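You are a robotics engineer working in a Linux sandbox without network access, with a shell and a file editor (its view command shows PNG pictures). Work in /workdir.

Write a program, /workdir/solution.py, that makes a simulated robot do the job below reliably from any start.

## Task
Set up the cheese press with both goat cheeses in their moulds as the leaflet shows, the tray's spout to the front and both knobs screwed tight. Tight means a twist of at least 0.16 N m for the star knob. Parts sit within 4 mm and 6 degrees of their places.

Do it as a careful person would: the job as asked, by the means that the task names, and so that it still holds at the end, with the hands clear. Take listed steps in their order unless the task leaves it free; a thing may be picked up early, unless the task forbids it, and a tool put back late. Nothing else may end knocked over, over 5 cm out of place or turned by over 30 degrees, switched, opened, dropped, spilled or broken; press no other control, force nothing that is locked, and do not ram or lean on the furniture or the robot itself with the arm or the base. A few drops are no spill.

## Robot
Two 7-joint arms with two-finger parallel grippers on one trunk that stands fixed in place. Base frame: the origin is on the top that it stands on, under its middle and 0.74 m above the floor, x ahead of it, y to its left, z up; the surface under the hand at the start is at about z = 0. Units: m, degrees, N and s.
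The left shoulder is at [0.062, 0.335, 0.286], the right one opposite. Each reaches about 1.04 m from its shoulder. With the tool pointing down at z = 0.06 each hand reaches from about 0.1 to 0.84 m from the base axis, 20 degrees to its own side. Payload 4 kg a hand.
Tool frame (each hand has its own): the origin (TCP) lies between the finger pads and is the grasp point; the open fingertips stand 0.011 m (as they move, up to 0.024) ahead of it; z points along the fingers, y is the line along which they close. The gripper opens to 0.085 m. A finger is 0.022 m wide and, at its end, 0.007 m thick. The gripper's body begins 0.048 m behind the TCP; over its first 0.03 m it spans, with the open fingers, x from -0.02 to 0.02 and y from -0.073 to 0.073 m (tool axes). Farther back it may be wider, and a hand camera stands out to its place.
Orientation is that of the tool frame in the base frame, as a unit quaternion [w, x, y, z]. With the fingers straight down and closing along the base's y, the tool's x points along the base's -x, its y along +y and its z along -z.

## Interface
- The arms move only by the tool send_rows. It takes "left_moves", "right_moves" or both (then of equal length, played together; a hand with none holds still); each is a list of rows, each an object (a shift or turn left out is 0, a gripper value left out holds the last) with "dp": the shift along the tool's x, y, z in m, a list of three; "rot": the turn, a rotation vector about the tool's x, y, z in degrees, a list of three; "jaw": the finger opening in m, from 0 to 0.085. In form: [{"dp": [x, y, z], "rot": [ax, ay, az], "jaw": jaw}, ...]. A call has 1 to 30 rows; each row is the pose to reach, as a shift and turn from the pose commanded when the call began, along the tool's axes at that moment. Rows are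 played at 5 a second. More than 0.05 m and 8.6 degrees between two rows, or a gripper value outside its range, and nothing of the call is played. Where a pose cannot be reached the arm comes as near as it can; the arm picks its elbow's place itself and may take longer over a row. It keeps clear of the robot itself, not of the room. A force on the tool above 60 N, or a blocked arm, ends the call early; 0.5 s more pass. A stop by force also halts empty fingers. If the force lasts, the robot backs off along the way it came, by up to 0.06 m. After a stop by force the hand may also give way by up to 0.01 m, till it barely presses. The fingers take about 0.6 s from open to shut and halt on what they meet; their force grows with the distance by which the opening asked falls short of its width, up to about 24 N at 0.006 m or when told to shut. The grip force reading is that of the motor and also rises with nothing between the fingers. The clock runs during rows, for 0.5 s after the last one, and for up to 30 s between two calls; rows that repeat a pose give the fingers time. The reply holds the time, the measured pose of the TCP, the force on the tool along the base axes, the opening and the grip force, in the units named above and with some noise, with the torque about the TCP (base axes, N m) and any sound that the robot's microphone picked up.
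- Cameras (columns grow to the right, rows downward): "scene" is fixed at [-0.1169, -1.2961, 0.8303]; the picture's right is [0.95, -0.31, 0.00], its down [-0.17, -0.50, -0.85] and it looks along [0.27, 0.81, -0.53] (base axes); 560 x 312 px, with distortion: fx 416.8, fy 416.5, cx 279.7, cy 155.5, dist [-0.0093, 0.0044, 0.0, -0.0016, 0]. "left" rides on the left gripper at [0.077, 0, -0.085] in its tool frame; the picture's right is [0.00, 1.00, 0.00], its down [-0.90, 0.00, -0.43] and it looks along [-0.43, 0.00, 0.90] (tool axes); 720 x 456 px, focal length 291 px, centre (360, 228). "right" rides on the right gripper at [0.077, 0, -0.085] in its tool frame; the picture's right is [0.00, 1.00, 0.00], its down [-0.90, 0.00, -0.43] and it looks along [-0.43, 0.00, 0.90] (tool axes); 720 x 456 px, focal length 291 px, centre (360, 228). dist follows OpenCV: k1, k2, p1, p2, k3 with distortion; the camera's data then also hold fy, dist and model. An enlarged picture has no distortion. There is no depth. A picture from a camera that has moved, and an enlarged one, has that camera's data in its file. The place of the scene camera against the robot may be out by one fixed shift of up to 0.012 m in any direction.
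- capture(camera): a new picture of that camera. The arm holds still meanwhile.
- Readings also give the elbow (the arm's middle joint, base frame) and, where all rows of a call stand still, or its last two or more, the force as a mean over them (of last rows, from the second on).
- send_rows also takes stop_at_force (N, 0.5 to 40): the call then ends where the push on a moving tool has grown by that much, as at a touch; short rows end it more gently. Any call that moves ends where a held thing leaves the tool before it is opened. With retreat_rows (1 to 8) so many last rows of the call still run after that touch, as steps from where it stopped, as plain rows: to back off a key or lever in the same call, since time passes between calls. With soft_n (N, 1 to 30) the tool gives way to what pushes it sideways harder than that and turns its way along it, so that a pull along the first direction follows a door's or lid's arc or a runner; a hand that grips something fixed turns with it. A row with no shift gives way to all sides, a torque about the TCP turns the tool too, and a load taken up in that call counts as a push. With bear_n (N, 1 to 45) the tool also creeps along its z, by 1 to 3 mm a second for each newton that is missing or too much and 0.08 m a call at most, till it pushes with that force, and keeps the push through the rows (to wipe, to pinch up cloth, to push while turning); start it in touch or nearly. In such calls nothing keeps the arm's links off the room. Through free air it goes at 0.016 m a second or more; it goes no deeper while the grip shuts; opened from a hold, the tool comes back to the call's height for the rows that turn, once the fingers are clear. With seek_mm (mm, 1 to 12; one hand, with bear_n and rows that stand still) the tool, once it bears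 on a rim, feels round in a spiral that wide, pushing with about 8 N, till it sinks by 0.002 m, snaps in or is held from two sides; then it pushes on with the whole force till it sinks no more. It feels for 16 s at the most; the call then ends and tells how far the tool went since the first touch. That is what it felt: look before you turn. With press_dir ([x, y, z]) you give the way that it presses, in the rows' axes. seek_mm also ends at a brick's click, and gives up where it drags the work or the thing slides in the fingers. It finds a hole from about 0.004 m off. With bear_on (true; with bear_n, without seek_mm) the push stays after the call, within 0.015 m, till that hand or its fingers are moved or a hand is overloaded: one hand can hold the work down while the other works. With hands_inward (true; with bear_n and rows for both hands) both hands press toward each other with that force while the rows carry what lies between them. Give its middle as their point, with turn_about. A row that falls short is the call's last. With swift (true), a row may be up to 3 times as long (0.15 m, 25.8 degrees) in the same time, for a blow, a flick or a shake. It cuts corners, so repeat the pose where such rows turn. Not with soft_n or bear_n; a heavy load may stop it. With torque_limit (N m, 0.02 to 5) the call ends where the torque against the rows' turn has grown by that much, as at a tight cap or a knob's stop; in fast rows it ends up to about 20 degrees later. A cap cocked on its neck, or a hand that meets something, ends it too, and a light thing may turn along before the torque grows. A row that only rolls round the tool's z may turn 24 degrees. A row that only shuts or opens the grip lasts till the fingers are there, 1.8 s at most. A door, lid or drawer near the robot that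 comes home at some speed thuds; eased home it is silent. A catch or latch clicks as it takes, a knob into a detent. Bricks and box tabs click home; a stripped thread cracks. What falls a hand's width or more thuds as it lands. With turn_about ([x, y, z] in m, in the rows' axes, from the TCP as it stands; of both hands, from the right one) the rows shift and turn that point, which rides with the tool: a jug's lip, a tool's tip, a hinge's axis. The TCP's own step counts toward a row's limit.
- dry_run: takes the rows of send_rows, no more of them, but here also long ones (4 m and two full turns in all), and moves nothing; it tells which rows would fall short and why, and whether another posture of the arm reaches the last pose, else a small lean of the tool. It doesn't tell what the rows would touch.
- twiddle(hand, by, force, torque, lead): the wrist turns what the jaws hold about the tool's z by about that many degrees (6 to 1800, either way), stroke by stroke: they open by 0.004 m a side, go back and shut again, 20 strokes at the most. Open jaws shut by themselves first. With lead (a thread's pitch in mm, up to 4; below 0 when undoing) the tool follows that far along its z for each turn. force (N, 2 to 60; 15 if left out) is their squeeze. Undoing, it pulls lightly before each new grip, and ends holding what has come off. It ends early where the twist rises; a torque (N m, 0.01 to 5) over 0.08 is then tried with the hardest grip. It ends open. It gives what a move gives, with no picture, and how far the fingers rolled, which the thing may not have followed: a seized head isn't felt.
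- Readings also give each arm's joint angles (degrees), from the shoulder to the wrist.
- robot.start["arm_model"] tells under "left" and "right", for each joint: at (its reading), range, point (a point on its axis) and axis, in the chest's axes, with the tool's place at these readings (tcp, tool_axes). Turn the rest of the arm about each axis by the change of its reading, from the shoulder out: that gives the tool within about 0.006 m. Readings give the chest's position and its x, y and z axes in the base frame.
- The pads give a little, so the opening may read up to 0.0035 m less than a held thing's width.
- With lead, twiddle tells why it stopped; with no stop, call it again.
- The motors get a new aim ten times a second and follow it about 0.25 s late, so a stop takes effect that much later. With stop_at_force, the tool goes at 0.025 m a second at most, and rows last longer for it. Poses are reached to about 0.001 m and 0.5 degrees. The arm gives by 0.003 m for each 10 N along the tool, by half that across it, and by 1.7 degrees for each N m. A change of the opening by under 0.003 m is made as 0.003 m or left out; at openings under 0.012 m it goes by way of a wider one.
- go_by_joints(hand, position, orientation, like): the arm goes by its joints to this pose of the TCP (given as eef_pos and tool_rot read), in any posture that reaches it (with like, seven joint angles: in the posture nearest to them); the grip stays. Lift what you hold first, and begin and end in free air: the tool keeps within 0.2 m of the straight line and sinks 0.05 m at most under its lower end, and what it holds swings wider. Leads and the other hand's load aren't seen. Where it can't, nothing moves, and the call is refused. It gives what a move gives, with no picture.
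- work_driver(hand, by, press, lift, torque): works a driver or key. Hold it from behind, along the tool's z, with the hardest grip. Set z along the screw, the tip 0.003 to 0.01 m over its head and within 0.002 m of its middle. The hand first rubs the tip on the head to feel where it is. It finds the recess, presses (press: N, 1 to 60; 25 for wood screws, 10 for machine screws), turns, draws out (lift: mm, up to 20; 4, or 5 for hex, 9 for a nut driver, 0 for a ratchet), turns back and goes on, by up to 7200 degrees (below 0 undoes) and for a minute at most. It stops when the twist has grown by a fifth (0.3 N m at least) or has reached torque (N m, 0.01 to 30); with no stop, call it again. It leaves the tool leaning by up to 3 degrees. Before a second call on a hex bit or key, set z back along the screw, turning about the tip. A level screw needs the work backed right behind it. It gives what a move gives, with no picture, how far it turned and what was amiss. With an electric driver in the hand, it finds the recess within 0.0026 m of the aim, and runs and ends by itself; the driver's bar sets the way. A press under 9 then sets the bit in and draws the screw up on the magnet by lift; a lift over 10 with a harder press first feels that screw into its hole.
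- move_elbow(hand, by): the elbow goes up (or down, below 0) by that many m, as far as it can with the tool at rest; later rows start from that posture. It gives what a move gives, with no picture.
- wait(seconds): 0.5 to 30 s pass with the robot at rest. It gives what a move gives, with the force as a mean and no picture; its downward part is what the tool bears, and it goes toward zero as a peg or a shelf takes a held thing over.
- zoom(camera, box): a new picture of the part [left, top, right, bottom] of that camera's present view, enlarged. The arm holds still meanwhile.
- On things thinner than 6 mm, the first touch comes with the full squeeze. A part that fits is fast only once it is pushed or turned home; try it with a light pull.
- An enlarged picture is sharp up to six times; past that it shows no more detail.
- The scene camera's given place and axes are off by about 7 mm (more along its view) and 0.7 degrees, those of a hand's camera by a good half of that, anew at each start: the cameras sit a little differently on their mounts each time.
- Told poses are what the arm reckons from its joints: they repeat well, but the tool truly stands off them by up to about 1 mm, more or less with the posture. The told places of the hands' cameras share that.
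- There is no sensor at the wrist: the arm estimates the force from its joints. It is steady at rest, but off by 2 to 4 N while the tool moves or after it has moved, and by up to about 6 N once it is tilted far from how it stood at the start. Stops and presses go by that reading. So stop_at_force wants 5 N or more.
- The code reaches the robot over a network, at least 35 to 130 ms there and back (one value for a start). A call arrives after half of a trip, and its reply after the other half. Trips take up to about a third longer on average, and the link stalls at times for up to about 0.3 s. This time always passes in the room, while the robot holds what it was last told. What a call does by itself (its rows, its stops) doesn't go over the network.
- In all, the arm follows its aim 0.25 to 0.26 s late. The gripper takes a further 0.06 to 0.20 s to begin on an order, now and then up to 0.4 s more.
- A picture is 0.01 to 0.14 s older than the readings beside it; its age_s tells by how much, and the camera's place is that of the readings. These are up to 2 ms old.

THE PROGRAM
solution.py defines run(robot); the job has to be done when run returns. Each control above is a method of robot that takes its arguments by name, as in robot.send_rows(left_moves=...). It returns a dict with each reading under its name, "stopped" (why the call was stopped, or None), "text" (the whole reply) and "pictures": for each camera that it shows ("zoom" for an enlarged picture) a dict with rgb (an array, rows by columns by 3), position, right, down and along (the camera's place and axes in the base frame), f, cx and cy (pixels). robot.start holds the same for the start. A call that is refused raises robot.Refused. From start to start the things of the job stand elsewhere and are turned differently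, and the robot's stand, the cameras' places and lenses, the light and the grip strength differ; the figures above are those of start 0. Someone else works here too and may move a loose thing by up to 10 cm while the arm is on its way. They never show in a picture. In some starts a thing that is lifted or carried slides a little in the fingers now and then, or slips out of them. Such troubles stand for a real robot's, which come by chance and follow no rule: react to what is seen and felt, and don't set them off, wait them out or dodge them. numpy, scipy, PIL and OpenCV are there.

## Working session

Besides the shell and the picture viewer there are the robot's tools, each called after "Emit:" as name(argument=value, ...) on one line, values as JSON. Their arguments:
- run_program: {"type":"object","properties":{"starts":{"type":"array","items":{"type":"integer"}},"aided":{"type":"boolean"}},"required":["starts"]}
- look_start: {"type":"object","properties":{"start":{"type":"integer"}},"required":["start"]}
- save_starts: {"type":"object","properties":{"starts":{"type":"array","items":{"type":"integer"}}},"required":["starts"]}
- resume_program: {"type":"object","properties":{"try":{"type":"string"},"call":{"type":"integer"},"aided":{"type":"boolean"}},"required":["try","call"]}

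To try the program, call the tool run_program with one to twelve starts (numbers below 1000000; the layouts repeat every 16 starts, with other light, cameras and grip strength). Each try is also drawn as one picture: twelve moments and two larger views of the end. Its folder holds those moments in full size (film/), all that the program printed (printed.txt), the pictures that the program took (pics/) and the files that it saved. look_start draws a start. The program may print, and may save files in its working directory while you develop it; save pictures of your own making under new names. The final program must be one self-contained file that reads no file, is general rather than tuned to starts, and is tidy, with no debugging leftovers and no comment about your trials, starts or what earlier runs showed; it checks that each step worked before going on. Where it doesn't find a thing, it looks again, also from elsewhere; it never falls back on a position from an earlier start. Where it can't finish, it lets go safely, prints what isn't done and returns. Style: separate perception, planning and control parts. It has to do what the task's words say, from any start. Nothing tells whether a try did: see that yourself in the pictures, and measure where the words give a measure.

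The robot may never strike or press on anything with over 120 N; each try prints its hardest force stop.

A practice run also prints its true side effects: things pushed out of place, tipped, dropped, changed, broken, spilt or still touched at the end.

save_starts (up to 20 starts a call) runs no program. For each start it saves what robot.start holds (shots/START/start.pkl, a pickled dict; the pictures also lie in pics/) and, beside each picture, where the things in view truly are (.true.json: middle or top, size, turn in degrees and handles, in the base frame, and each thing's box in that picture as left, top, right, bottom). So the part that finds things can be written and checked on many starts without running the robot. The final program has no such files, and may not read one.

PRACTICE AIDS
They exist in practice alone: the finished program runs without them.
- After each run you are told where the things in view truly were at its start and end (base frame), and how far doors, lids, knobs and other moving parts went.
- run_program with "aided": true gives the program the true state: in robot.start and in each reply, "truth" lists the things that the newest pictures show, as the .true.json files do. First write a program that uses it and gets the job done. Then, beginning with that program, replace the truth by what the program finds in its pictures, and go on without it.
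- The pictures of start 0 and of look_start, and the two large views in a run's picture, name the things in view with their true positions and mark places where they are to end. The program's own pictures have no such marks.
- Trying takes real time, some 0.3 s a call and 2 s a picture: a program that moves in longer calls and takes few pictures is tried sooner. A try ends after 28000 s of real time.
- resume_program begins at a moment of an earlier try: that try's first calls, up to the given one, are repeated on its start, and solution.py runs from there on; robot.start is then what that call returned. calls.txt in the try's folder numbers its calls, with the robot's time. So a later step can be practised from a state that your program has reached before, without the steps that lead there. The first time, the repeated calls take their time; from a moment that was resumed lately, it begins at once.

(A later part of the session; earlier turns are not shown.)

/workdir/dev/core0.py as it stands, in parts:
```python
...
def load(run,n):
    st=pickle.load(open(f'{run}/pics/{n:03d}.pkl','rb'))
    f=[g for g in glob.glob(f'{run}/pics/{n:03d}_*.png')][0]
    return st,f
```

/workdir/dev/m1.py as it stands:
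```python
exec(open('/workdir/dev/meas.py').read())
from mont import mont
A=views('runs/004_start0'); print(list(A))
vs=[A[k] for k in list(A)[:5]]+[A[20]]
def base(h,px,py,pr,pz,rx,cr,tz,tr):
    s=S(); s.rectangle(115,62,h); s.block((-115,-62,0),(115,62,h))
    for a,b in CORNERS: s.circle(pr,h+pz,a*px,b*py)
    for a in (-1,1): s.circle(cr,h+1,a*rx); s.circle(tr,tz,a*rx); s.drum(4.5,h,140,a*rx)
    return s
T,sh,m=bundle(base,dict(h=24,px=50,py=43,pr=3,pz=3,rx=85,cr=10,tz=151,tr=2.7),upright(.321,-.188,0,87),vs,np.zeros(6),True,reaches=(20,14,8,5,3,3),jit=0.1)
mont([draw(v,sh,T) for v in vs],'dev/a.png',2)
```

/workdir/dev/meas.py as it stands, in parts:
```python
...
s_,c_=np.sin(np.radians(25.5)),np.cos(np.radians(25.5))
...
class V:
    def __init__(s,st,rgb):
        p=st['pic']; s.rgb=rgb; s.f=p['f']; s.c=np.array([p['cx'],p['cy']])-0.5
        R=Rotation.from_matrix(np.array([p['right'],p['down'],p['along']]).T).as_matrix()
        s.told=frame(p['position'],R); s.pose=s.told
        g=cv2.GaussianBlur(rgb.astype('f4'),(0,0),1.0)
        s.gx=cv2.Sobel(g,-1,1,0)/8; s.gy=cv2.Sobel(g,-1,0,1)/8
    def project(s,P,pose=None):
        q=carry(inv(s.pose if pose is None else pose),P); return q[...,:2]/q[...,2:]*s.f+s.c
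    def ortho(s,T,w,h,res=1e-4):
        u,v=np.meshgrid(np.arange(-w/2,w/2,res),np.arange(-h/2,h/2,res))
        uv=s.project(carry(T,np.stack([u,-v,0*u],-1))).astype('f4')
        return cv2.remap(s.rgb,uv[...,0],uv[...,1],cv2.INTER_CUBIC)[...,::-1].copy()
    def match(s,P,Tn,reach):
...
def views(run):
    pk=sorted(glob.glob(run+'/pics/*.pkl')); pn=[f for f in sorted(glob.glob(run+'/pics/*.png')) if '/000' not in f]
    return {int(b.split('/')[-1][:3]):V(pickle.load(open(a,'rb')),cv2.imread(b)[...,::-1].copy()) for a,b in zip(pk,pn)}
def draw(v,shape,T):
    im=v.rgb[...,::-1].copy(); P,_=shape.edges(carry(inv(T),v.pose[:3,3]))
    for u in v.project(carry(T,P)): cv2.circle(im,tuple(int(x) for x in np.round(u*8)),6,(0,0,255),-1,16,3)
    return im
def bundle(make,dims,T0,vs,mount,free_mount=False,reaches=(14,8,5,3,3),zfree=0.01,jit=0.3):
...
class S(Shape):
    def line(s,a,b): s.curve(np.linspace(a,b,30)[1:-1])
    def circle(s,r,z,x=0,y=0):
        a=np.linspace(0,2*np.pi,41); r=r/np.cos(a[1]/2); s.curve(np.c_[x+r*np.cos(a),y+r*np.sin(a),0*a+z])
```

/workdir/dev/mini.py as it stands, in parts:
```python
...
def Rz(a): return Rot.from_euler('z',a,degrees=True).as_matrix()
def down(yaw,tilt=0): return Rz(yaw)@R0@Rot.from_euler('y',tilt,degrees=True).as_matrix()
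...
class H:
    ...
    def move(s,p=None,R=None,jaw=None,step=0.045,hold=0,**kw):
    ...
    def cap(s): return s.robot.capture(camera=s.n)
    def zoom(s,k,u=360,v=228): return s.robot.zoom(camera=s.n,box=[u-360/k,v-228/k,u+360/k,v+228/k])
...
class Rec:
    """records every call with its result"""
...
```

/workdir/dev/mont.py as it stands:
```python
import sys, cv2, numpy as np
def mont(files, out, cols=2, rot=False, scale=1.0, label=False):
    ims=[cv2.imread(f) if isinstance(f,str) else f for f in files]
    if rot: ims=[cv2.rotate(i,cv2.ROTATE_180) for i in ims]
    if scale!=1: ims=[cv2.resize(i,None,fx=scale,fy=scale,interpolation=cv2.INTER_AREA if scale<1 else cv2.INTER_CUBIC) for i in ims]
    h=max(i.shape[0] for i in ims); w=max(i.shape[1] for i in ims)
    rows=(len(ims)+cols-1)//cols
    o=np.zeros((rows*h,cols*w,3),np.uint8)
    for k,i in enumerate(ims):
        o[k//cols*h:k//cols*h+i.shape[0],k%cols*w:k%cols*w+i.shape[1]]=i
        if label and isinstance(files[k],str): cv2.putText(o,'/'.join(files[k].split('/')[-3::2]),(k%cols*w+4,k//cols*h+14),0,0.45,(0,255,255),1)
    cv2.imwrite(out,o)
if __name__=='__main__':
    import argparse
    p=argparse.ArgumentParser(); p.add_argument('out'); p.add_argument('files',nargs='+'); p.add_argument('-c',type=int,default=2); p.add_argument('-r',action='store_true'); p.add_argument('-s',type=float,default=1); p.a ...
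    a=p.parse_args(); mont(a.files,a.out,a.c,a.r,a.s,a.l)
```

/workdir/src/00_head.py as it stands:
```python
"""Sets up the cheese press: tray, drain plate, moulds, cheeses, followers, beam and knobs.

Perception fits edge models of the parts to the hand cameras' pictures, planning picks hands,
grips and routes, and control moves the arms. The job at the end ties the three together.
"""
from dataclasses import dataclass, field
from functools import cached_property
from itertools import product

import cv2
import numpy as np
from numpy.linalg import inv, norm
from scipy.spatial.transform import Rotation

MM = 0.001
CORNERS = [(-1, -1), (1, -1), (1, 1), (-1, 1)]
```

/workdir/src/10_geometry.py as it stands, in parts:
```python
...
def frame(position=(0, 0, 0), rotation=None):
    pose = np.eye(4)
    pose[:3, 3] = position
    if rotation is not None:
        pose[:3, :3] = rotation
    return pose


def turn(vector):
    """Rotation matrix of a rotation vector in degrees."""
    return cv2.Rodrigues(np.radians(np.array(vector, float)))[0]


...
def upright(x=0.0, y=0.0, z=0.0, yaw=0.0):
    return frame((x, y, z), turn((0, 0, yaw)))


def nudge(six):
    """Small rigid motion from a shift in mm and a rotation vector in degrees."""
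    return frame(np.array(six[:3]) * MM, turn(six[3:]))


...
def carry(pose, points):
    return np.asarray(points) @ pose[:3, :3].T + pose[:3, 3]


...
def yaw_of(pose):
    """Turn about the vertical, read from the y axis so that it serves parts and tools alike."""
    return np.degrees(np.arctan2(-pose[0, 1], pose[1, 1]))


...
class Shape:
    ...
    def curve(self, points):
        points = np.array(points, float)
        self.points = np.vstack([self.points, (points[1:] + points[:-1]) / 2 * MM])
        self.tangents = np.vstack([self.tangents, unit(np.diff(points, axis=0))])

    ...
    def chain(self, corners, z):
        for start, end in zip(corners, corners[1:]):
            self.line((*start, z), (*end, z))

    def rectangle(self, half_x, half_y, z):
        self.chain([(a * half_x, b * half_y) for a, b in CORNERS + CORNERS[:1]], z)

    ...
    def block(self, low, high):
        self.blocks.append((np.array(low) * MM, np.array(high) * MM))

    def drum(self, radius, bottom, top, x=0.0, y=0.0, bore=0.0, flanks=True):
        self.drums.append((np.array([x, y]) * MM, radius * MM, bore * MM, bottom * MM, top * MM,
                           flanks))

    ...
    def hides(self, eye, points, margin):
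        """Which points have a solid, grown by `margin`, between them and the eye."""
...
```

View /workdir/dev/a.png

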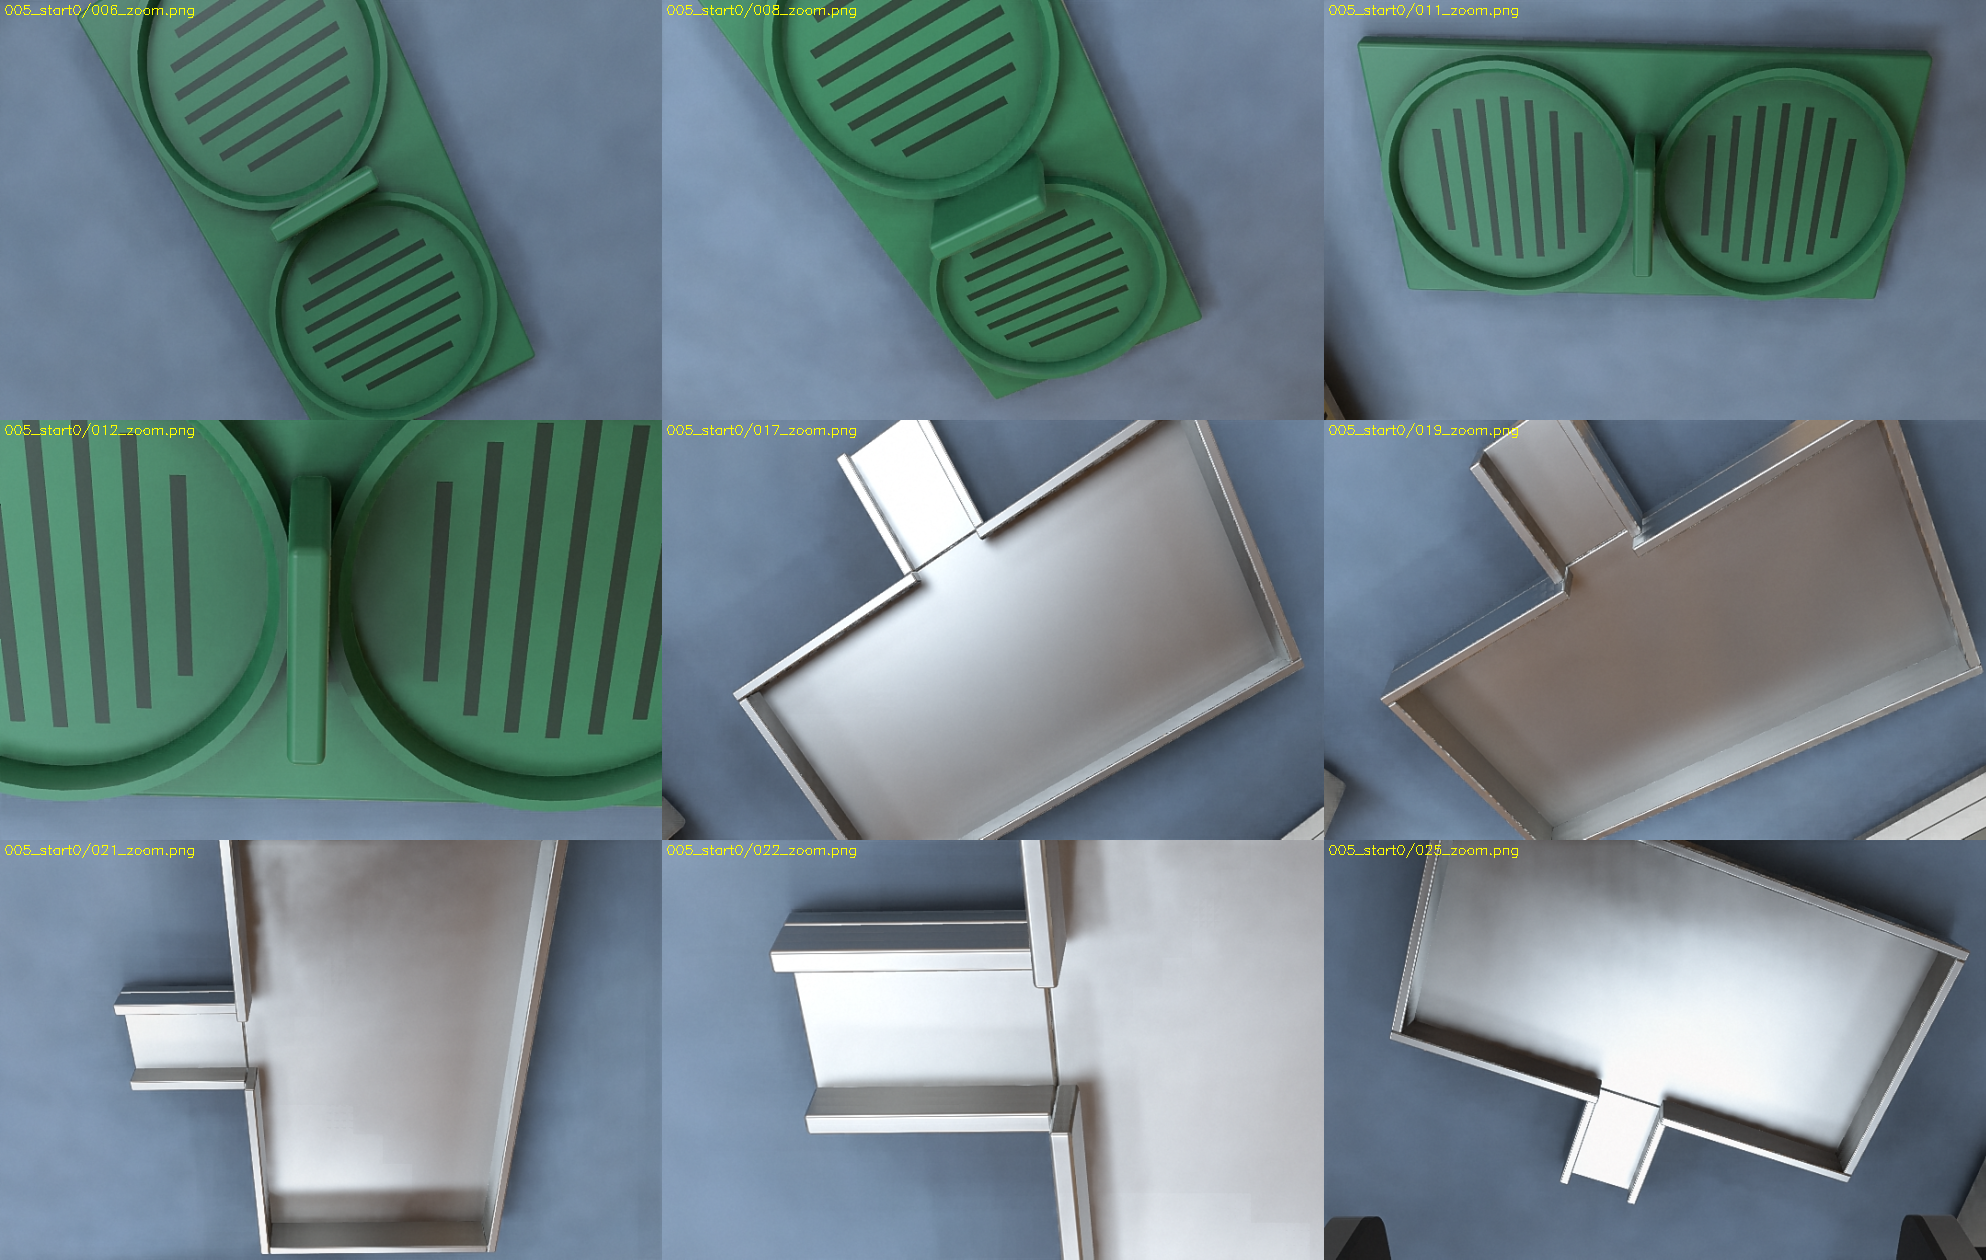

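```bash
cd /workdir; time python3 dev/m1.py
```

```text
[2, 5, 7, 10, 13, 14, 20, 26, 28, 33, 35, 41, 43, 48, 50, 55, 57, 62, 65, 70, 71]
pose [ 319.79 -188.47    0.  ] 87.33 {'h': 31.54, 'px': 50.2, 'py': 42.98, 'pr': 3.16, 'pz': 3.55, 'rx': 85.64, 'cr': 11.47, 'tz': 151.97, 'tr': 2.44} mount [ 3.18  3.61 -9.14 -0.16 -0.44  0.01] rms 0.47 
 jit [ 0.01  0.05  0.01 -0.12  0.07 -0.05 -0.01 -0.06  0.12 -0.01  0.04  0.02  0.05 -0.05  0.01  0.06 -0.05 -0.12]
real	0m4.225s
user	0m3.892s
sys	0m0.341s
```

```bash
cd /workdir; cat > dev/m1.py <<'EOF'
exec(open('/workdir/dev/meas.py').read())
from mont import mont
A=views('runs/004_start0')
vs=[A[k] for k in list(A)[:5]]+[A[20]]
def base(h,px,py,pr,pz,rx,cr,tr,tz=151):
    s=S(); s.rectangle(115,62,h); s.block((-115,-62,0),(115,62,h))
    for a,b in CORNERS: s.circle(pr,h+pz,a*px,b*py)
    for a in (-1,1): s.circle(cr,h+1,a*rx); s.circle(tr,tz,a*rx); s.drum(4.5,h,140,a*rx)
    return s
T,sh,m=bundle(base,dict(h=28,px=50,py=43,pr=3,pz=3,rx=85.5,cr=11.4,tr=2.5),upright(.320,-.1885,0,87.3),vs,np.array([2,3.6,-6,-.16,-.44,0]),True,reaches=(14,8,5,3,3),jit=0.1)
ims=[draw(v,sh,T) for v in vs[3:5]]
# side face of the base, rectified
v=A[13]; F=T@frame((0,-.062,.015),turn((90,0,0)))
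o=v.ortho(F,0.24,0.05,1/6000)
for z in range(0,36,5): cv2.line(o,(0,int(150-(z-15)*6)),(40,int(150-(z-15)*6)),(0,0,255))
for x in range(-110,120,10): cv2.line(o,(720+6*x,0),(720+6*x,15),(0,0,255))
v=A[14]; v.pose=v.told@nudge(m); o2=v.ortho(F,0.24,0.05,1/6000)
cv2.imwrite('dev/a.png',np.vstack([np.hstack(ims),o[:,:1440],o2[:,:1440]]))
EOF
python3 dev/m1.py
```

```text
pose [ 319.81 -188.48   -0.  ] 87.31 {'h': 30.93, 'px': 50.33, 'py': 43.1, 'pr': 3.14, 'pz': 1.6, 'rx': 85.75, 'cr': 11.52, 'tr': 2.45} mount [ 3.27  3.14 -8.73 -0.18 -0.45  0.02] rms 0.45 
 jit [ 0.02  0.05 -0.02 -0.1   0.12 -0.07  0.01 -0.06  0.08  0.01 -0.01  0.02 -0.02 -0.05  0.08  0.09 -0.05 -0.07]
```

View /workdir/dev/a.png

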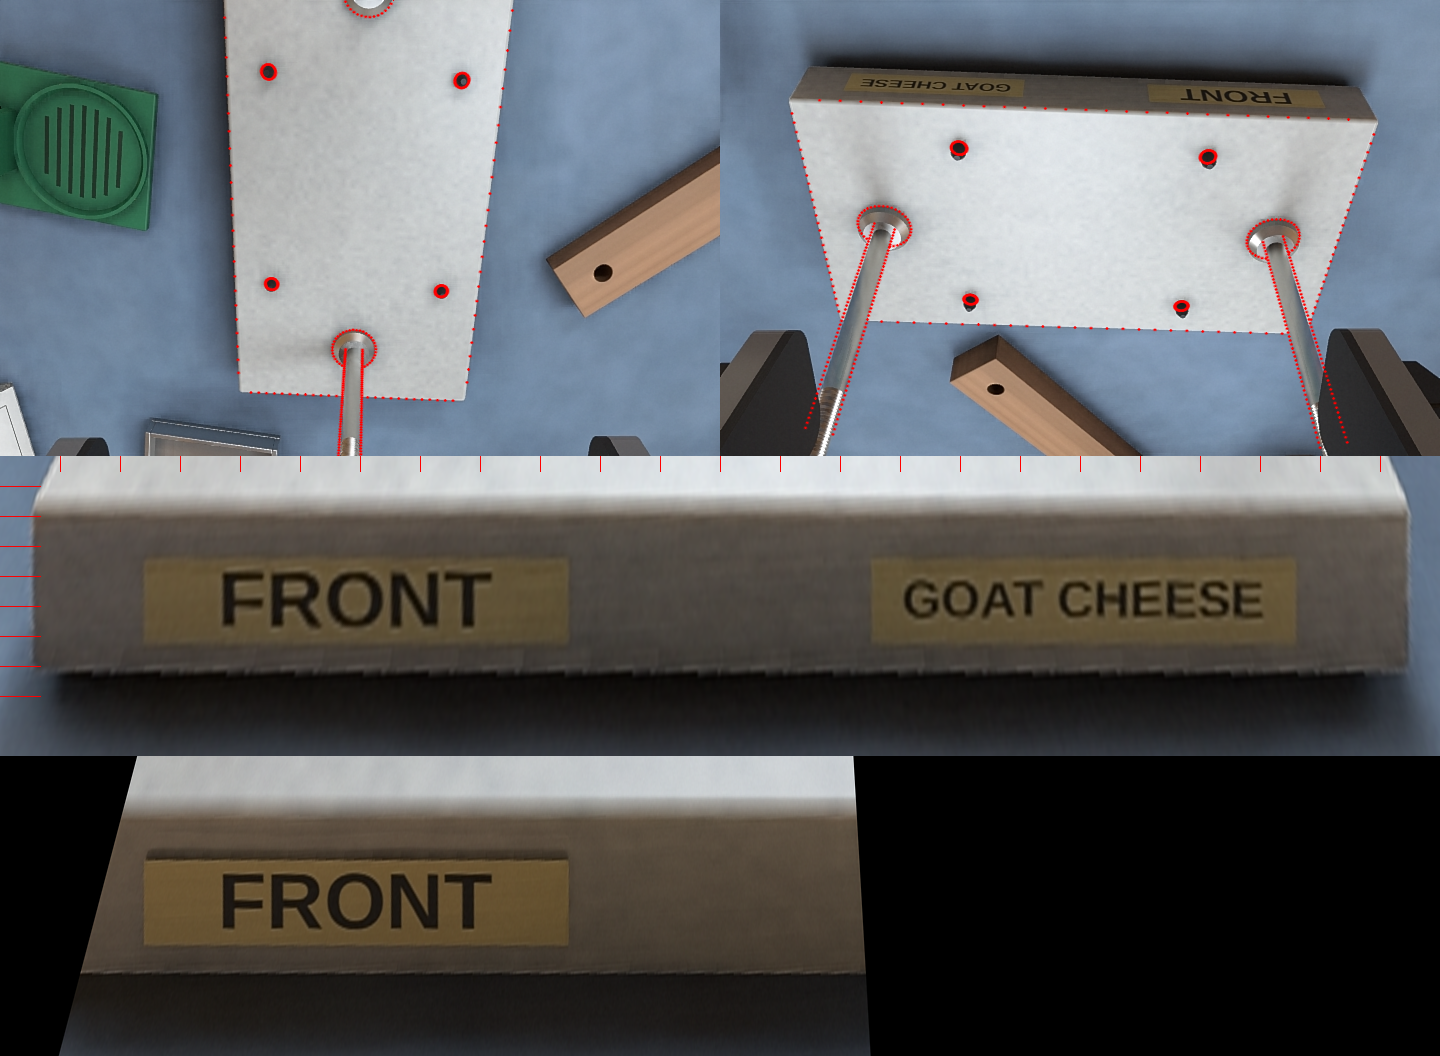

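```bash
cd /workdir; sed -i "s|s.told=frame(p\['position'\],R); s.pose=s.told|s.told=frame(st['right_eef_pos'],R@NOM[:3,:3].T)@NOM; s.pose=s.told|" dev/meas.py
cat > dev/m2.py <<'EOF'
exec(open('/workdir/dev/meas.py').read())
from mont import mont
A=views('runs/004_start0'); B=views('runs/005_start0'); print(list(B))
vs=[A[k] for k in list(A)[:5]]+[A[20],B[66],B[67]]
def base(h,px,py,pr,rx,cr,tr,hx,hy,tz=151):
    s=S(); s.rectangle(hx,hy,h); s.block((-hx,-hy,0),(hx,hy,h))
    for a,b in CORNERS: s.circle(pr,h+2,a*px,b*py)
    for a in (-1,1): s.circle(cr,h+1,a*rx); s.circle(tr,tz,a*rx); s.drum(4,h,140,a*rx)
    return s
T,sh,m=bundle(base,dict(h=30,px=50,py=43,pr=3,rx=85.5,cr=11.4,tr=2.5,hx=115,hy=62),upright(.321,-.1885,0,87.3),vs,np.array([3,3.,-8,-.16,-.44,0]),True,reaches=(14,8,5,3,3),jit=0.15)
ims=[draw(v,sh,T) for v in vs[6:8]]
def mould(ro,ri,rb,h):
    s=S(); s.circle(ro,h); s.circle(ri,h); s.circle(rb,0); s.drum(ro,0,h,bore=rb); return s
vs=[B[33],B[35]]
T,sh,_=bundle(mould,dict(ro=29,ri=27,rb=26,h=56),upright(.209,.083),vs,m,jit=.2); ims+=[draw(v,sh,T) for v in vs]
def foll(r,h,rs,rt,t):
    s=S(); s.circle(r,h); s.circle(rt,t); s.circle(rs,h);s.circle(rs,t-1.5); s.drum(r,0,h); s.drum(rs,h,t-1.5); return s
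vs=[B[40],B[42]]
T,sh,_=bundle(foll,dict(r=25,h=8,rs=11,rt=10,t=44),upright(.384,-.409),vs,m,jit=.2); ims+=[draw(v,sh,T) for v in vs]
def cheese(r,h,rb):
    s=S(); s.circle(r,h); s.circle(rb,11); s.drum(rb,10,h); return s
vs=[B[55],B[57]]
T,sh,_=bundle(cheese,dict(r=25,h=44,rb=25),upright(.186,-.569),vs,m,jit=.2); ims+=[draw(v,sh,T) for v in vs]
def beam(hx,hy,h,rx,r):
    s=S(); s.rectangle(hx,hy,h); s.circle(r,h,rx); s.circle(r,h,-rx); return s
vs=[B[63],B[64],A[71]]
T,sh,_=bundle(beam,dict(hx=105,hy=17,h=18,rx=86,r=5),upright(.127,-.19,0,-144),vs,m,jit=.2); ims+=[draw(v,sh,T) for v in vs[1:2]]
mont(ims,'dev/a.png',3,scale=0.8)
pickle.dump(m,open('dev/m.pkl','wb'))
EOF
python3 dev/m2.py
```

```text
[6, 8, 11, 12, 17, 19, 21, 22, 25, 28, 33, 35, 40, 42, 47, 49, 55, 57, 63, 64, 66, 67, 71, 74, 76, 79, 81]
pose [ 320.97 -188.77   -0.  ] 87.09 {'h': 30.41, 'px': 50.25, 'py': 43.02, 'pr': 3.15, 'rx': 85.56, 'cr': 11.45, 'tr': 2.44, 'hx': 114.99, 'hy': 61.81} mount [ 3.46  3.33 -7.81 -0.12 -0.53  0.22] rms 0.44 
 jit [-0.11  0.11  0.04  0.09 -0.06 -0.06  0.15 -0.02  0.17  0.1  -0.01 -0.   -0.14  0.07  0.28 -0.04  0.   -0.27 -0.09  0.1  -0.19  0.03 -0.2   0.1 ]
pose [209.52  82.57   0.  ] 0.11 {'ro': 29.35, 'ri': 27.32, 'rb': 26.18, 'h': 53.95} mount [ 3.46  3.33 -7.81 -0.12 -0.53  0.22] rms 0.41 
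 jit [ 0.25 -0.22  0.11 -0.25  0.22 -0.28]
pose [ 383.23 -408.79    0.  ] -0.02 {'r': 25.21, 'h': 9.5, 'rs': 11.06, 'rt': 10.05, 't': 44.18} mount [ 3.46  3.33 -7.81 -0.12 -0.53  0.22] rms 0.48 
 jit [-0.1  -0.06  0.09  0.1   0.06 -0.1 ]
pose [ 186.07 -568.64    0.  ] 0.08 {'r': 24.8, 'h': 41.17, 'rb': 25.27} mount [ 3.46  3.33 -7.81 -0.12 -0.53  0.22] rms 0.52 
 jit [ 0.3  -0.12 -0.16 -0.3   0.12  0.09]
pose [ 126.74 -189.99    0.  ] -144.06 {'hx': 105.09, 'hy': 16.93, 'h': 18.73, 'rx': 85.2, 'r': 4.85} mount [ 3.46  3.33 -7.81 -0.12 -0.53  0.22] rms 0.17 
 jit [ 0.01  0.12 -0.01 -0.13 -0.02  0.02  0.13 -0.1  -0.01]
```

View /workdir/dev/a.png

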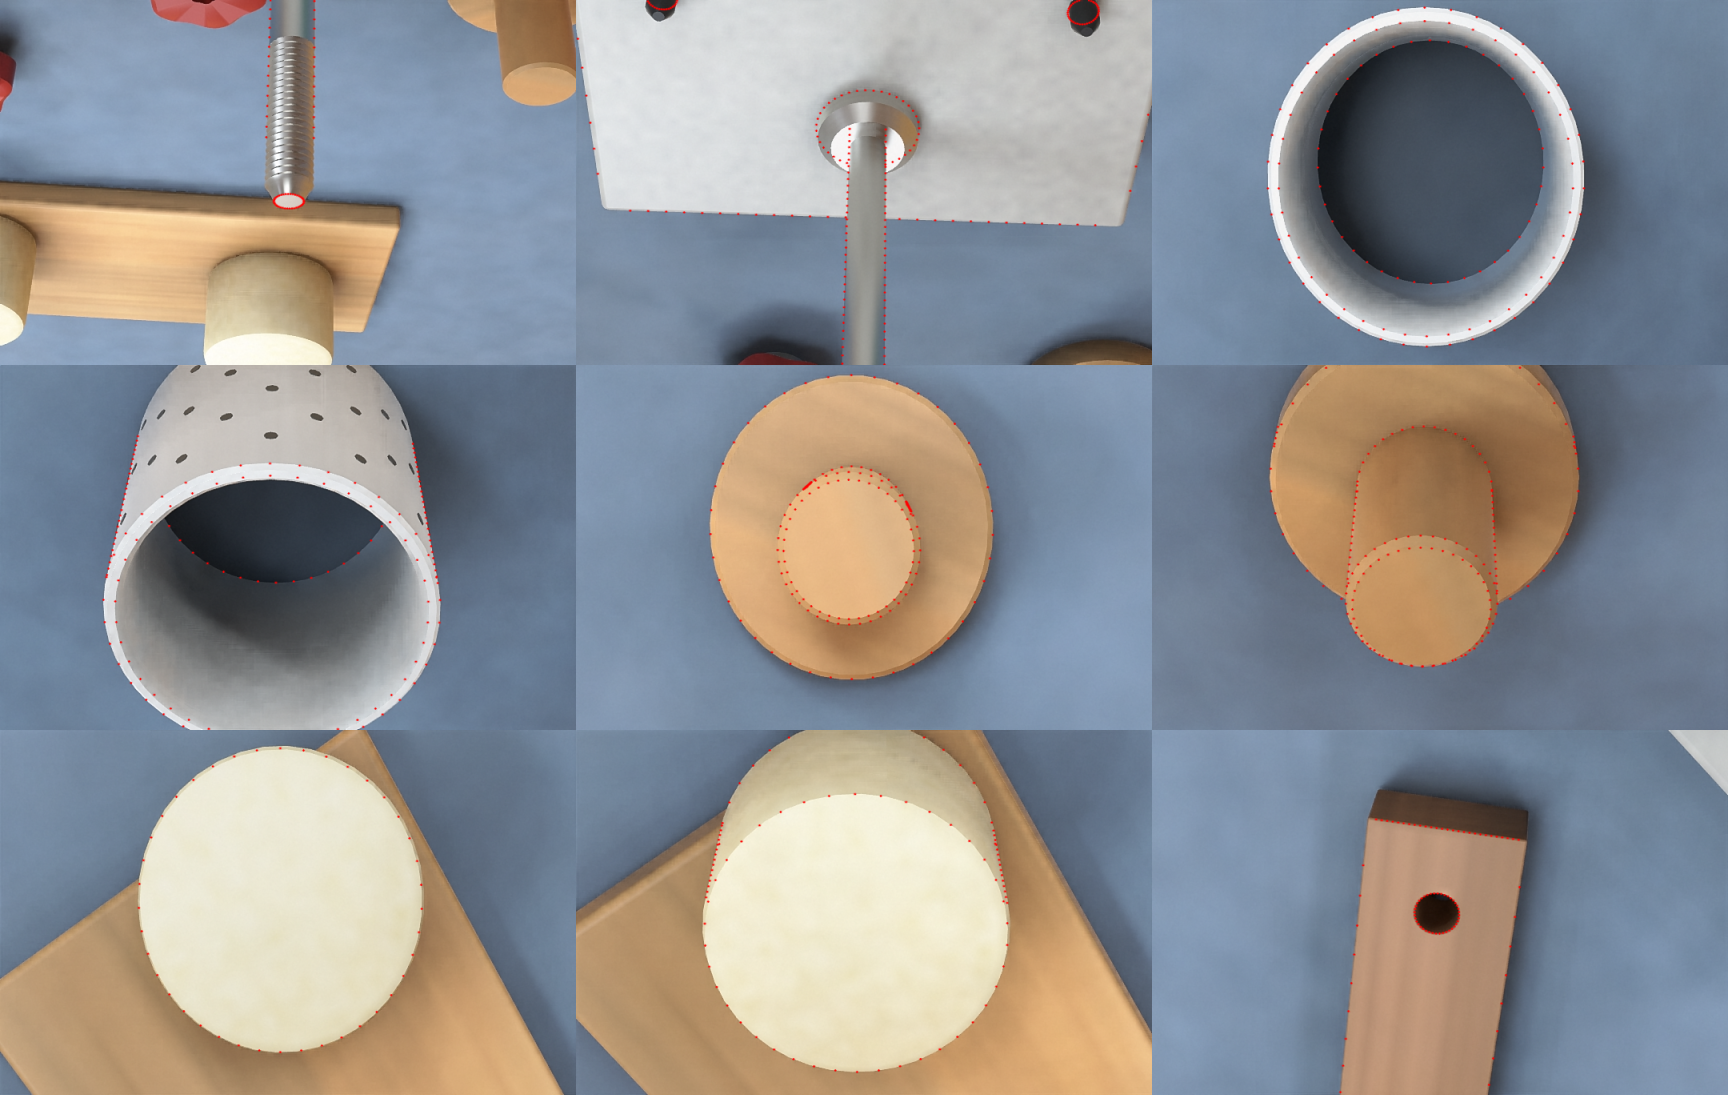

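```bash
cd /workdir; cat > dev/m3.py <<'EOF'
exec(open('/workdir/dev/meas.py').read())
from mont import mont
A=views('runs/004_start0'); B=views('runs/005_start0')
def base(h,px,py,pr,rx,cr,tr,hx,hy,tz=151):
    s=S(); s.rectangle(hx,hy,h); s.block((-hx,-hy,0),(hx,hy,h))
    for a,b in CORNERS: s.circle(pr,h+2,a*px,b*py)
    for a in (-1,1): s.circle(cr,h+1,a*rx); s.circle(tr,tz,a*rx); s.drum(4,h,140,a*rx)
    return s
def mould(ro,ri,rb,h=56):
    s=S(); s.circle(ro,h); s.circle(ri,h); s.circle(rb,0); s.drum(ro,0,h,bore=rb); return s
def foll(r,h,rs,rt,t=44):
    s=S(); s.circle(r,h); s.circle(rt,t); s.circle(rs,h);s.circle(rs,t-1.5); s.drum(r,0,h); s.drum(rs,h,t-1.5); return s
def cheese(r,rb,h=44):
    s=S(); s.circle(r,h); s.circle(rb,11); s.drum(rb,10,h); return s
def beam(hx,hy,rx,r,h=18):
    s=S(); s.rectangle(hx,hy,h); s.circle(r,h,rx); s.circle(r,h,-rx); return s
O=[(base,dict(h=30,px=50,py=43,pr=3,rx=85.5,cr=11.4,tr=2.5,hx=115,hy=62),upright(.321,-.1887,0,87.1),[A[k] for k in list(A)[:5]]+[A[20],B[66],B[67],A[71],B[63]]),
(mould,dict(ro=29,ri=27,rb=26),upright(.2095,.0826),[B[33],B[35],A[41],A[43]]),
(foll,dict(r=25,h=9.5,rs=11,rt=10),upright(.3832,-.4088),[B[40],B[42],A[55],A[57]]),
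(cheese,dict(r=24.5,rb=25),upright(.186,-.5686),[B[55],B[57],A[65]]),
(beam,dict(hx=105,hy=17,rx=85,r=4.9),upright(.1267,-.19,0,-144),[B[63],B[64],A[71],A[13]])]
allv=list({id(v):v for o in O for v in o[3]}.values())
for v in allv: v.f0=v.f; v.s0=v.s=None
for fs in (1e-3,3):
    x=np.r_[[3.4,3.3,-7,-.12,-.53,.2,0],np.zeros(3*len(allv)),np.concatenate([np.r_[0,0,0,list(o[1].values())] for o in O])]; x0=x.copy()
    sig=np.r_[np.full(6,10.),fs,np.full(3*len(allv),.15),np.full(len(x)-7-3*len(allv),3.)]
    cache={}
    def un(x):
        for i,v in enumerate(allv): v.pose=frame(x[7+3*i:10+3*i]*MM)@v.told@nudge(x[:6]); v.f=v.f0*(1+x[6]/100)
        k=7+3*len(allv); out=[]
        for mk,d,T0,vs in O:
            key=(mk,tuple(x[k+3:k+3+len(d)]))
            if key not in cache: cache[key]=mk(**dict(zip(d,key[1])))
            out.append((T0@nudge([x[k],x[k+1],0,0,0,x[k+2]]),cache[key],vs,dict(zip(d,np.round(key[1],2).tolist())))); k+=3+len(d)
        return out
    for reach in (12,7,4,3):
        obs=[]
        for T,sh,vs,_ in un(x):
            for v in vs:
                vis=~sh.hides(carry(inv(T),v.pose[:3,3]),sh.points,-.25*MM); ok,uv,nn=v.match(carry(T,sh.points),sh.tangents@T[:3,:3].T,reach); ok&=vis; obs.append((ok,uv[ok],nn[ok]))
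        def res(x):
            it=iter(obs); r=[]
            for T,sh,vs,_ in un(x):
                for v in vs:
                    ok,uv,nn=next(it); r.append(((v.project(carry(T,sh.points[ok]))-uv)*nn).sum(1))
            r=np.concatenate(r); k=reach/4; return np.r_[np.sign(r)*k*np.sqrt(np.log1p((r/k)**2)),(x-x0)/sig]
        x=least_squares(res,x,method='lm',max_nfev=8*len(x)).x
    print('mount',x[:7],res(x).std(),x[7:7+3*len(allv)].std())
    for T,sh,vs,d in un(x): print(T[:2,3]*1000,round(yaw_of(T),2),d)
    pickle.dump(x[:7],open(f'dev/m{fs}.pkl','wb'))
EOF
time python3 dev/m3.py
```

```text
mount [ 3.35  3.79 -6.78 -0.04 -0.51  0.24 -0.  ] 0.4640239635727494 0.11754441875946343
[ 320.98 -188.76] 87.09 {'h': 30.67, 'px': 50.04, 'py': 42.85, 'pr': 3.14, 'rx': 85.23, 'cr': 11.4, 'tr': 2.43, 'hx': 114.57, 'hy': 61.59}
[209.55  82.47] 0.0 {'ro': 28.88, 'ri': 26.95, 'rb': 26.18}
[ 383.75 -409.18] 0.0 {'r': 25.23, 'h': 8.68, 'rs': 11.03, 'rt': 10.03}
[ 185.59 -568.28] -0.0 {'r': 24.33, 'rb': 24.24}
[ 126.72 -190.15] -144.06 {'hx': 104.86, 'hy': 16.91, 'rx': 85.0, 'r': 4.84}
mount [ 3.34  3.73 -5.94 -0.05 -0.51  0.24 -0.34] 0.46075925535281437 0.11215530744557586
[ 320.99 -188.77] 87.09 {'h': 30.64, 'px': 50.08, 'py': 42.88, 'pr': 3.15, 'rx': 85.25, 'cr': 11.39, 'tr': 2.43, 'hx': 114.66, 'hy': 61.64}
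[209.58  82.44] 0.0 {'ro': 28.85, 'ri': 26.93, 'rb': 26.14}
[ 383.78 -409.21] 0.0 {'r': 25.23, 'h': 8.65, 'rs': 11.02, 'rt': 10.02}
[ 185.63 -568.32] 0.0 {'r': 24.29, 'rb': 24.23}
[ 126.5  -190.17] -144.07 {'hx': 105.04, 'hy': 16.93, 'rx': 85.16, 'r': 4.84}
real	0m25.439s
user	0m25.134s
sys	0m0.367s
```

```bash
cd /workdir; cat > dev/m4.py <<'EOF'
exec(open('/workdir/dev/meas.py').read())
from mont import mont
B=views('runs/005_start0'); m=pickle.load(open('dev/m0.001.pkl','rb'))[:6]
def plate(h,sx,pitch,w,ro,rz,ri,ft,fw,fz,l0,l1,l2,l3,hx,hy,rf):
    s=S(); s.rectangle(hx,hy,h); s.block((-hx,-hy,0),(hx,hy,h)); s.rectangle(ft,fw,fz); s.block((-ft,-fw,h),(ft,fw,fz))
    for a in (-1,1):
        s.circle(ro,rz,a*sx); s.circle(ri,rz,a*sx); s.circle(rf,h,a*sx); s.drum(ro,h,rz-.5,a*sx,bore=ri+.5,flanks=False)
        for k in range(-3,4):
            l=[l0,l1,l2,l3][abs(k)]
            for e in (-1,1): s.line((a*sx+k*pitch+e*w,-l,h),(a*sx+k*pitch+e*w,l,h)); s.line((a*sx+k*pitch-w,e*l,h),(a*sx+k*pitch+w,e*l,h))
    return s
vs=[B[k] for k in (6,8,11,12)]
T,sh,_=bundle(plate,dict(h=5,sx=35.5,pitch=6.4,w=1,ro=33,rz=10,ri=30.5,ft=2.5,fw=16,fz=28,l0=24,l1=23,l2=20,l3=15,hx=69,hy=35,rf=30),upright(.495,-.209,0,-12),vs,m,jit=.15,reaches=(10,8,6,4,3,3))
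ims=[draw(v,sh,T) for v in vs[1:]]
def tray(hx,hy,h,t,sw,sl,sh,st,fl):
    s=S(); s.chain([(-sw,-hy),(-hx,-hy),(-hx,hy),(hx,hy),(hx,-hy),(sw,-hy)],h); s.chain([(-sw,t-hy),(t-hx,t-hy),(t-hx,hy-t),(hx-t,hy-t),(hx-t,t-hy),(sw,t-hy)],h)
    for a in (-1,1):
        s.line((a*sw,-hy,sh),(a*sw,-sl,sh)); s.line((a*(sw+st),-hy,sh),(a*(sw+st),-sl,sh))
    s.line((-sw,-sl,fl),(sw,-sl,fl))
    return s
vs=[B[k] for k in (17,19,21,22,25,28)]
T,sh,_=bundle(tray,dict(hx=73,hy=39.5,h=17,t=2.5,sw=10,sl=71,sh=11,st=2.5,fl=3),upright(.406,.039,0,-100)@frame((0,.016,0)),vs,m,jit=.15,reaches=(10,8,6,4,3,3))
ims+=[draw(v,sh,T) for v in (vs[1],vs[3],vs[4])]
def knob(r,a,z,rh,zh,r2,z2):
    s=S(); t=np.linspace(0,2*np.pi,97)
    for r_,a_,z_ in ((r,a,z),(rh,a*rh/r,zh),(r2,a*r2/r,z2)):
        q=r_+a_*np.cos(6*t); s.curve(np.c_[q*np.cos(t),q*np.sin(t),0*t+z_])
    return s
vs=[B[47],B[49]]
T,sh,_=bundle(knob,dict(r=17.3,a=1.2,z=16,rh=3.9,zh=18,r2=15.6,z2=18),upright(.286,-.401,0,161),vs,m,jit=.15,reaches=(10,8,6,4,3,3))
ims+=[draw(v,sh,T) for v in vs]
mont(ims,'dev/a.png',3,scale=0.85)
EOF
time python3 dev/m4.py
```

```text
pose [ 494.72 -209.12   -0.  ] -11.95 {'h': 5.82, 'sx': 35.08, 'pitch': 6.01, 'w': 1.04, 'ro': 33.08, 'rz': 9.72, 'ri': 31.19, 'ft': 1.96, 'fw': 14.65, 'fz': 26.89, 'l0': 23.11, 'l1': 22.32, 'l2': 19.73, 'l3': 14.42, 'hx': 68.79, 'hy': 34.96, 'rf': 29.54} mount [ 3.35  3.79 -6.78 -0.04 -0.51  0.24] rms 0.25 
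 jit [-0.02 -0.05  0.14  0.15 -0.19  0.02 -0.05  0.09 -0.07 -0.08  0.15 -0.09]
pose [421.77  35.69   0.  ] -99.71 {'hx': 72.92, 'hy': 37.77, 'h': 17.09, 't': 0.0, 'sw': 10.21, 'sl': 70.68, 'sh': 11.87, 'st': 2.67, 'fl': 4.15} mount [ 3.35  3.79 -6.78 -0.04 -0.51  0.24] rms 0.39 
 jit [ 0.03 -0.1   0.19  0.35 -0.13 -0.18 -0.04  0.08  0.01 -0.12  0.04  0.02 -0.01  0.22  0.05 -0.2  -0.12 -0.1 ]
pose [ 286.46 -400.97   -0.  ] 161.32 {'r': 17.86, 'a': 1.23, 'z': 16.1, 'rh': 4.07, 'zh': 17.67, 'r2': 15.97, 'z2': 17.64} mount [ 3.35  3.79 -6.78 -0.04 -0.51  0.24] rms 0.15 
 jit [ 0.01  0.01 -0.   -0.01 -0.01  0.  ]
real	0m16.539s
user	0m16.537s
sys	0m0.140s
```

View /workdir/dev/a.png

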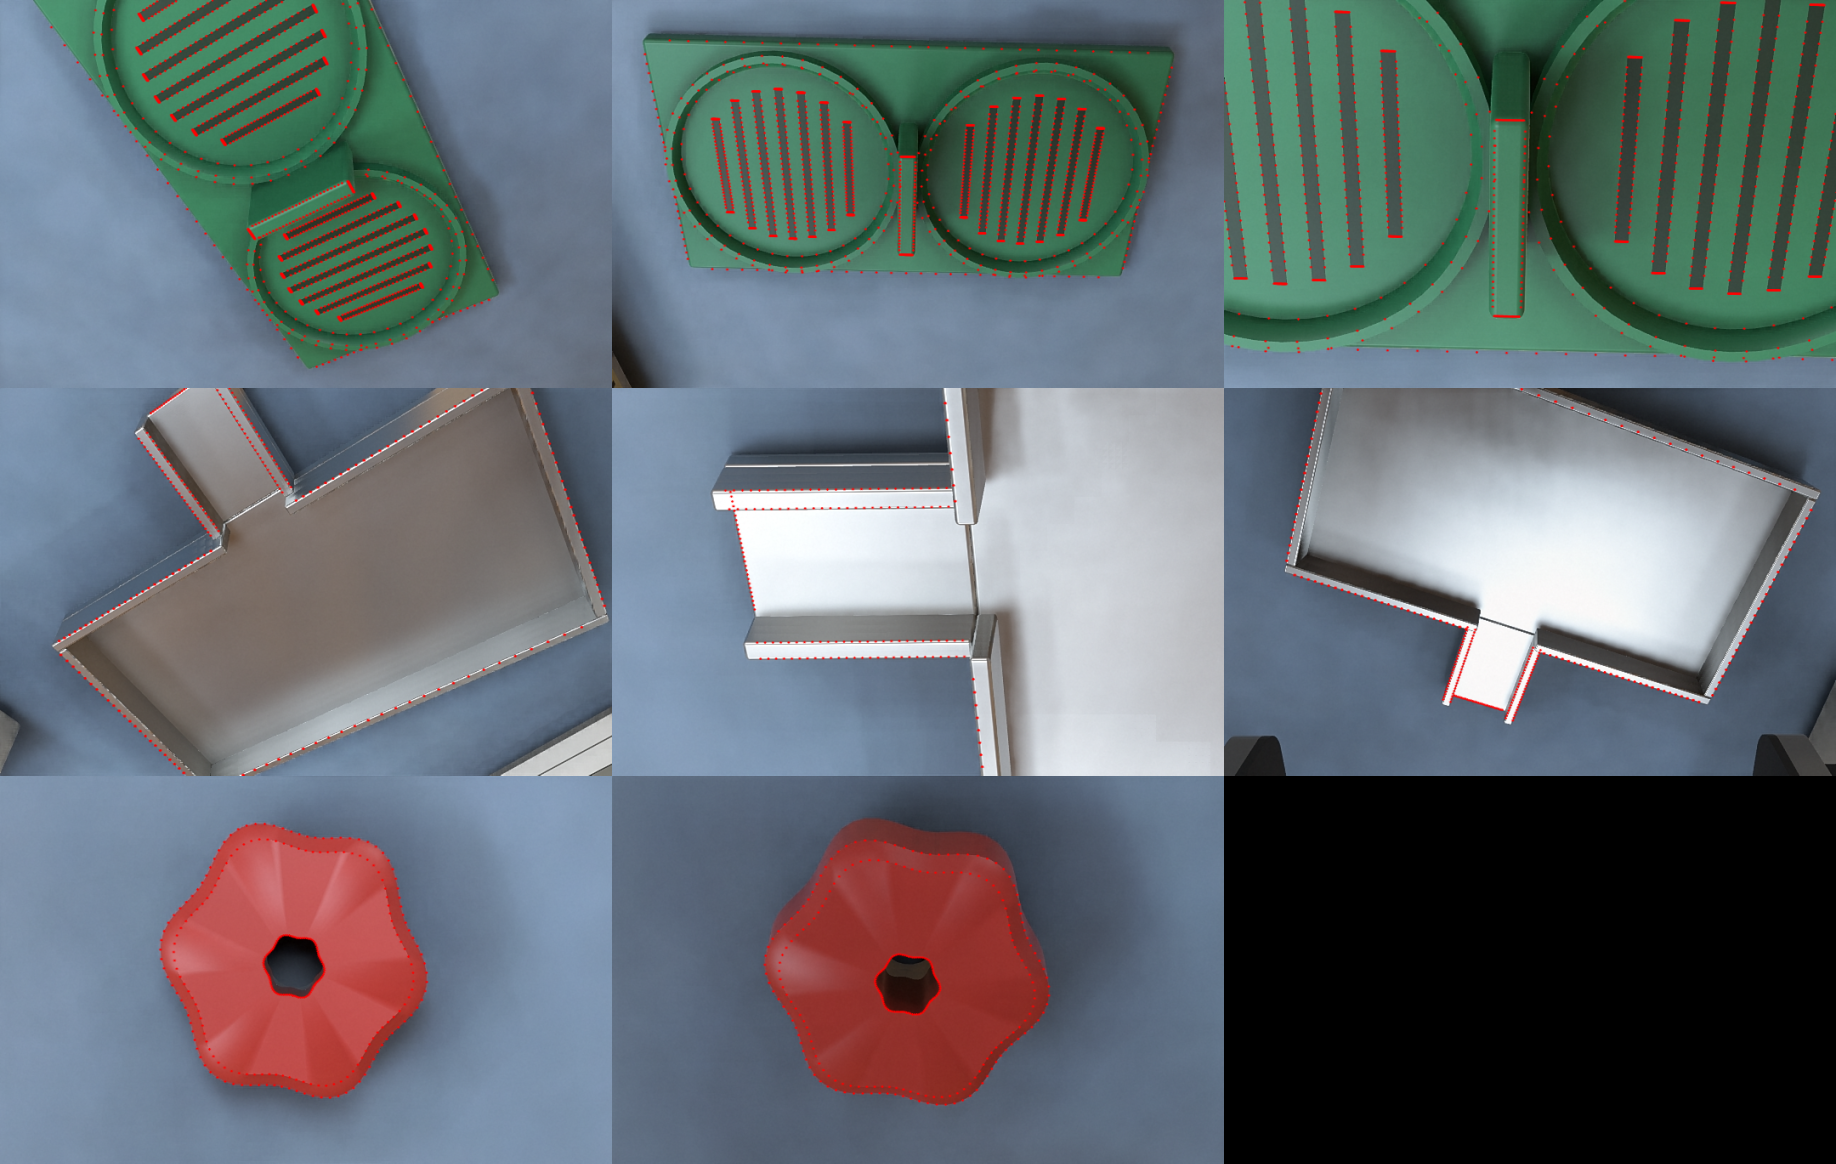

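```bash
cd /workdir; cat >> dev/mini.py <<'EOF'
def tip(w): 
    return 0.011+0.057*(np.sqrt(1-min(0.656,abs(w/2-0.005)/0.057)**2)-0.755)
def at(c,yaw,x,y,z): return np.array([c[0],c[1],0])+Rz(yaw)@[x,y,0]+[0,0,z]
BASE=(.32098,-.18876); BY=87.09
def yawto(h,p,y0,y1):
    n=int(np.ceil(abs(y1-y0)/150+1e-6)); p0=h.p.copy()
    for k in range(1,n+1): h.move(p0+(np.array(p)-p0)*k/n,down(y0+(y1-y0)*k/n))
def fine(h,p):
    h.move(p,hold=1); e=np.array(p)-h.r[h.n+'_eef_pos']
    if np.linalg.norm(e[:2])>0.0003: h.move(p+e,hold=1); print('   fine ->',((h.r[h.n+'_eef_pos']-p)*1000).round(2))
def job(h,src,y0,y1,w,opening,jaw,ztip,dst,y2,zdst,release,hover,zc=0.19):
    h.move([h.p[0],h.p[1],zc]); yawto(h,[src[0],src[1],zc],y0,y1)
    h.move([src[0],src[1],ztip+tip(w)+0.03],jaw=opening); fine(h,np.array([src[0],src[1],ztip+tip(w)]))
    h.move(jaw=jaw,hold=1); h.move(h.p+[0,0,0.03],hold=2); h.cap()
    h.move([src[0],src[1],zc+0.02]); yawto(h,[dst[0],dst[1],zc+0.02],y1,y2)
    z=zdst+ztip+tip(w)
    fine(h,np.array([dst[0],dst[1],z+hover])); h.cap(); h.zoom(1.7,360,220)
    if release is None: return
    r=h.move(h.p-[0,0,hover+0.004],step=0.004,stop_at_force=6); print('  seat err',(r[h.n+'_eef_pos'][2]-z)*1000)
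    h.move(jaw=release,hold=1); h.move(h.p+[0,0,0.06]); h.cap()
EOF
cat dev/mini.py > solution.py; cat >> solution.py <<'EOF'
def run(robot):
    robot=Rec(robot)
    l=H(robot,'left'); l.move([0.33,0.42,0.35],down(60))
    h=H(robot,'right')
    h.move([0.58,-0.33,0.1],down(-60))
    for w in (0.085,0.05,0.02):
        h.move([0.58,-0.33,0.03],jaw=w,hold=3); h.cap()
        r=h.move([0.58,-0.33,0.005],step=0.002,stop_at_force=6); print('TOUCH',w,r['right_eef_pos'],tip(w),r['right_ft_force'])
    h.move([0.58,-0.33,0.05])
    job(h,at((.4226,.0357),-99.75,.026,0,0),-60,-99.75,.078,.085,0.0,0.004,at(BASE,BY,.026,0,0),BY-360,.031,.085,.02)
    job(h,(.49472,-.20912),BY-360,-101.95,.0045,.03,0.0,0.012,BASE,BY-270,.035,.02,.025)
    job(h,(.20955,.08247),BY-270,-100,.058,.08,0.0,0.036,at(BASE,BY,-.035,0,0),BY-180,.041,.07,.015)
    job(h,(.289,.177),BY-180,-100,.058,.08,0.0,0.036,at(BASE,BY,.035,0,0),BY-180,.041,.07,.015)
    h.move([h.p[0],h.p[1],0.2]); h.move([.1856,-.5684,0.2],down(-120),jaw=0.07); fine(h,np.array([.1856,-.5684,0.034+tip(.05)]))
    print('CHEESE')
EOF
```

```text
(no output)
```

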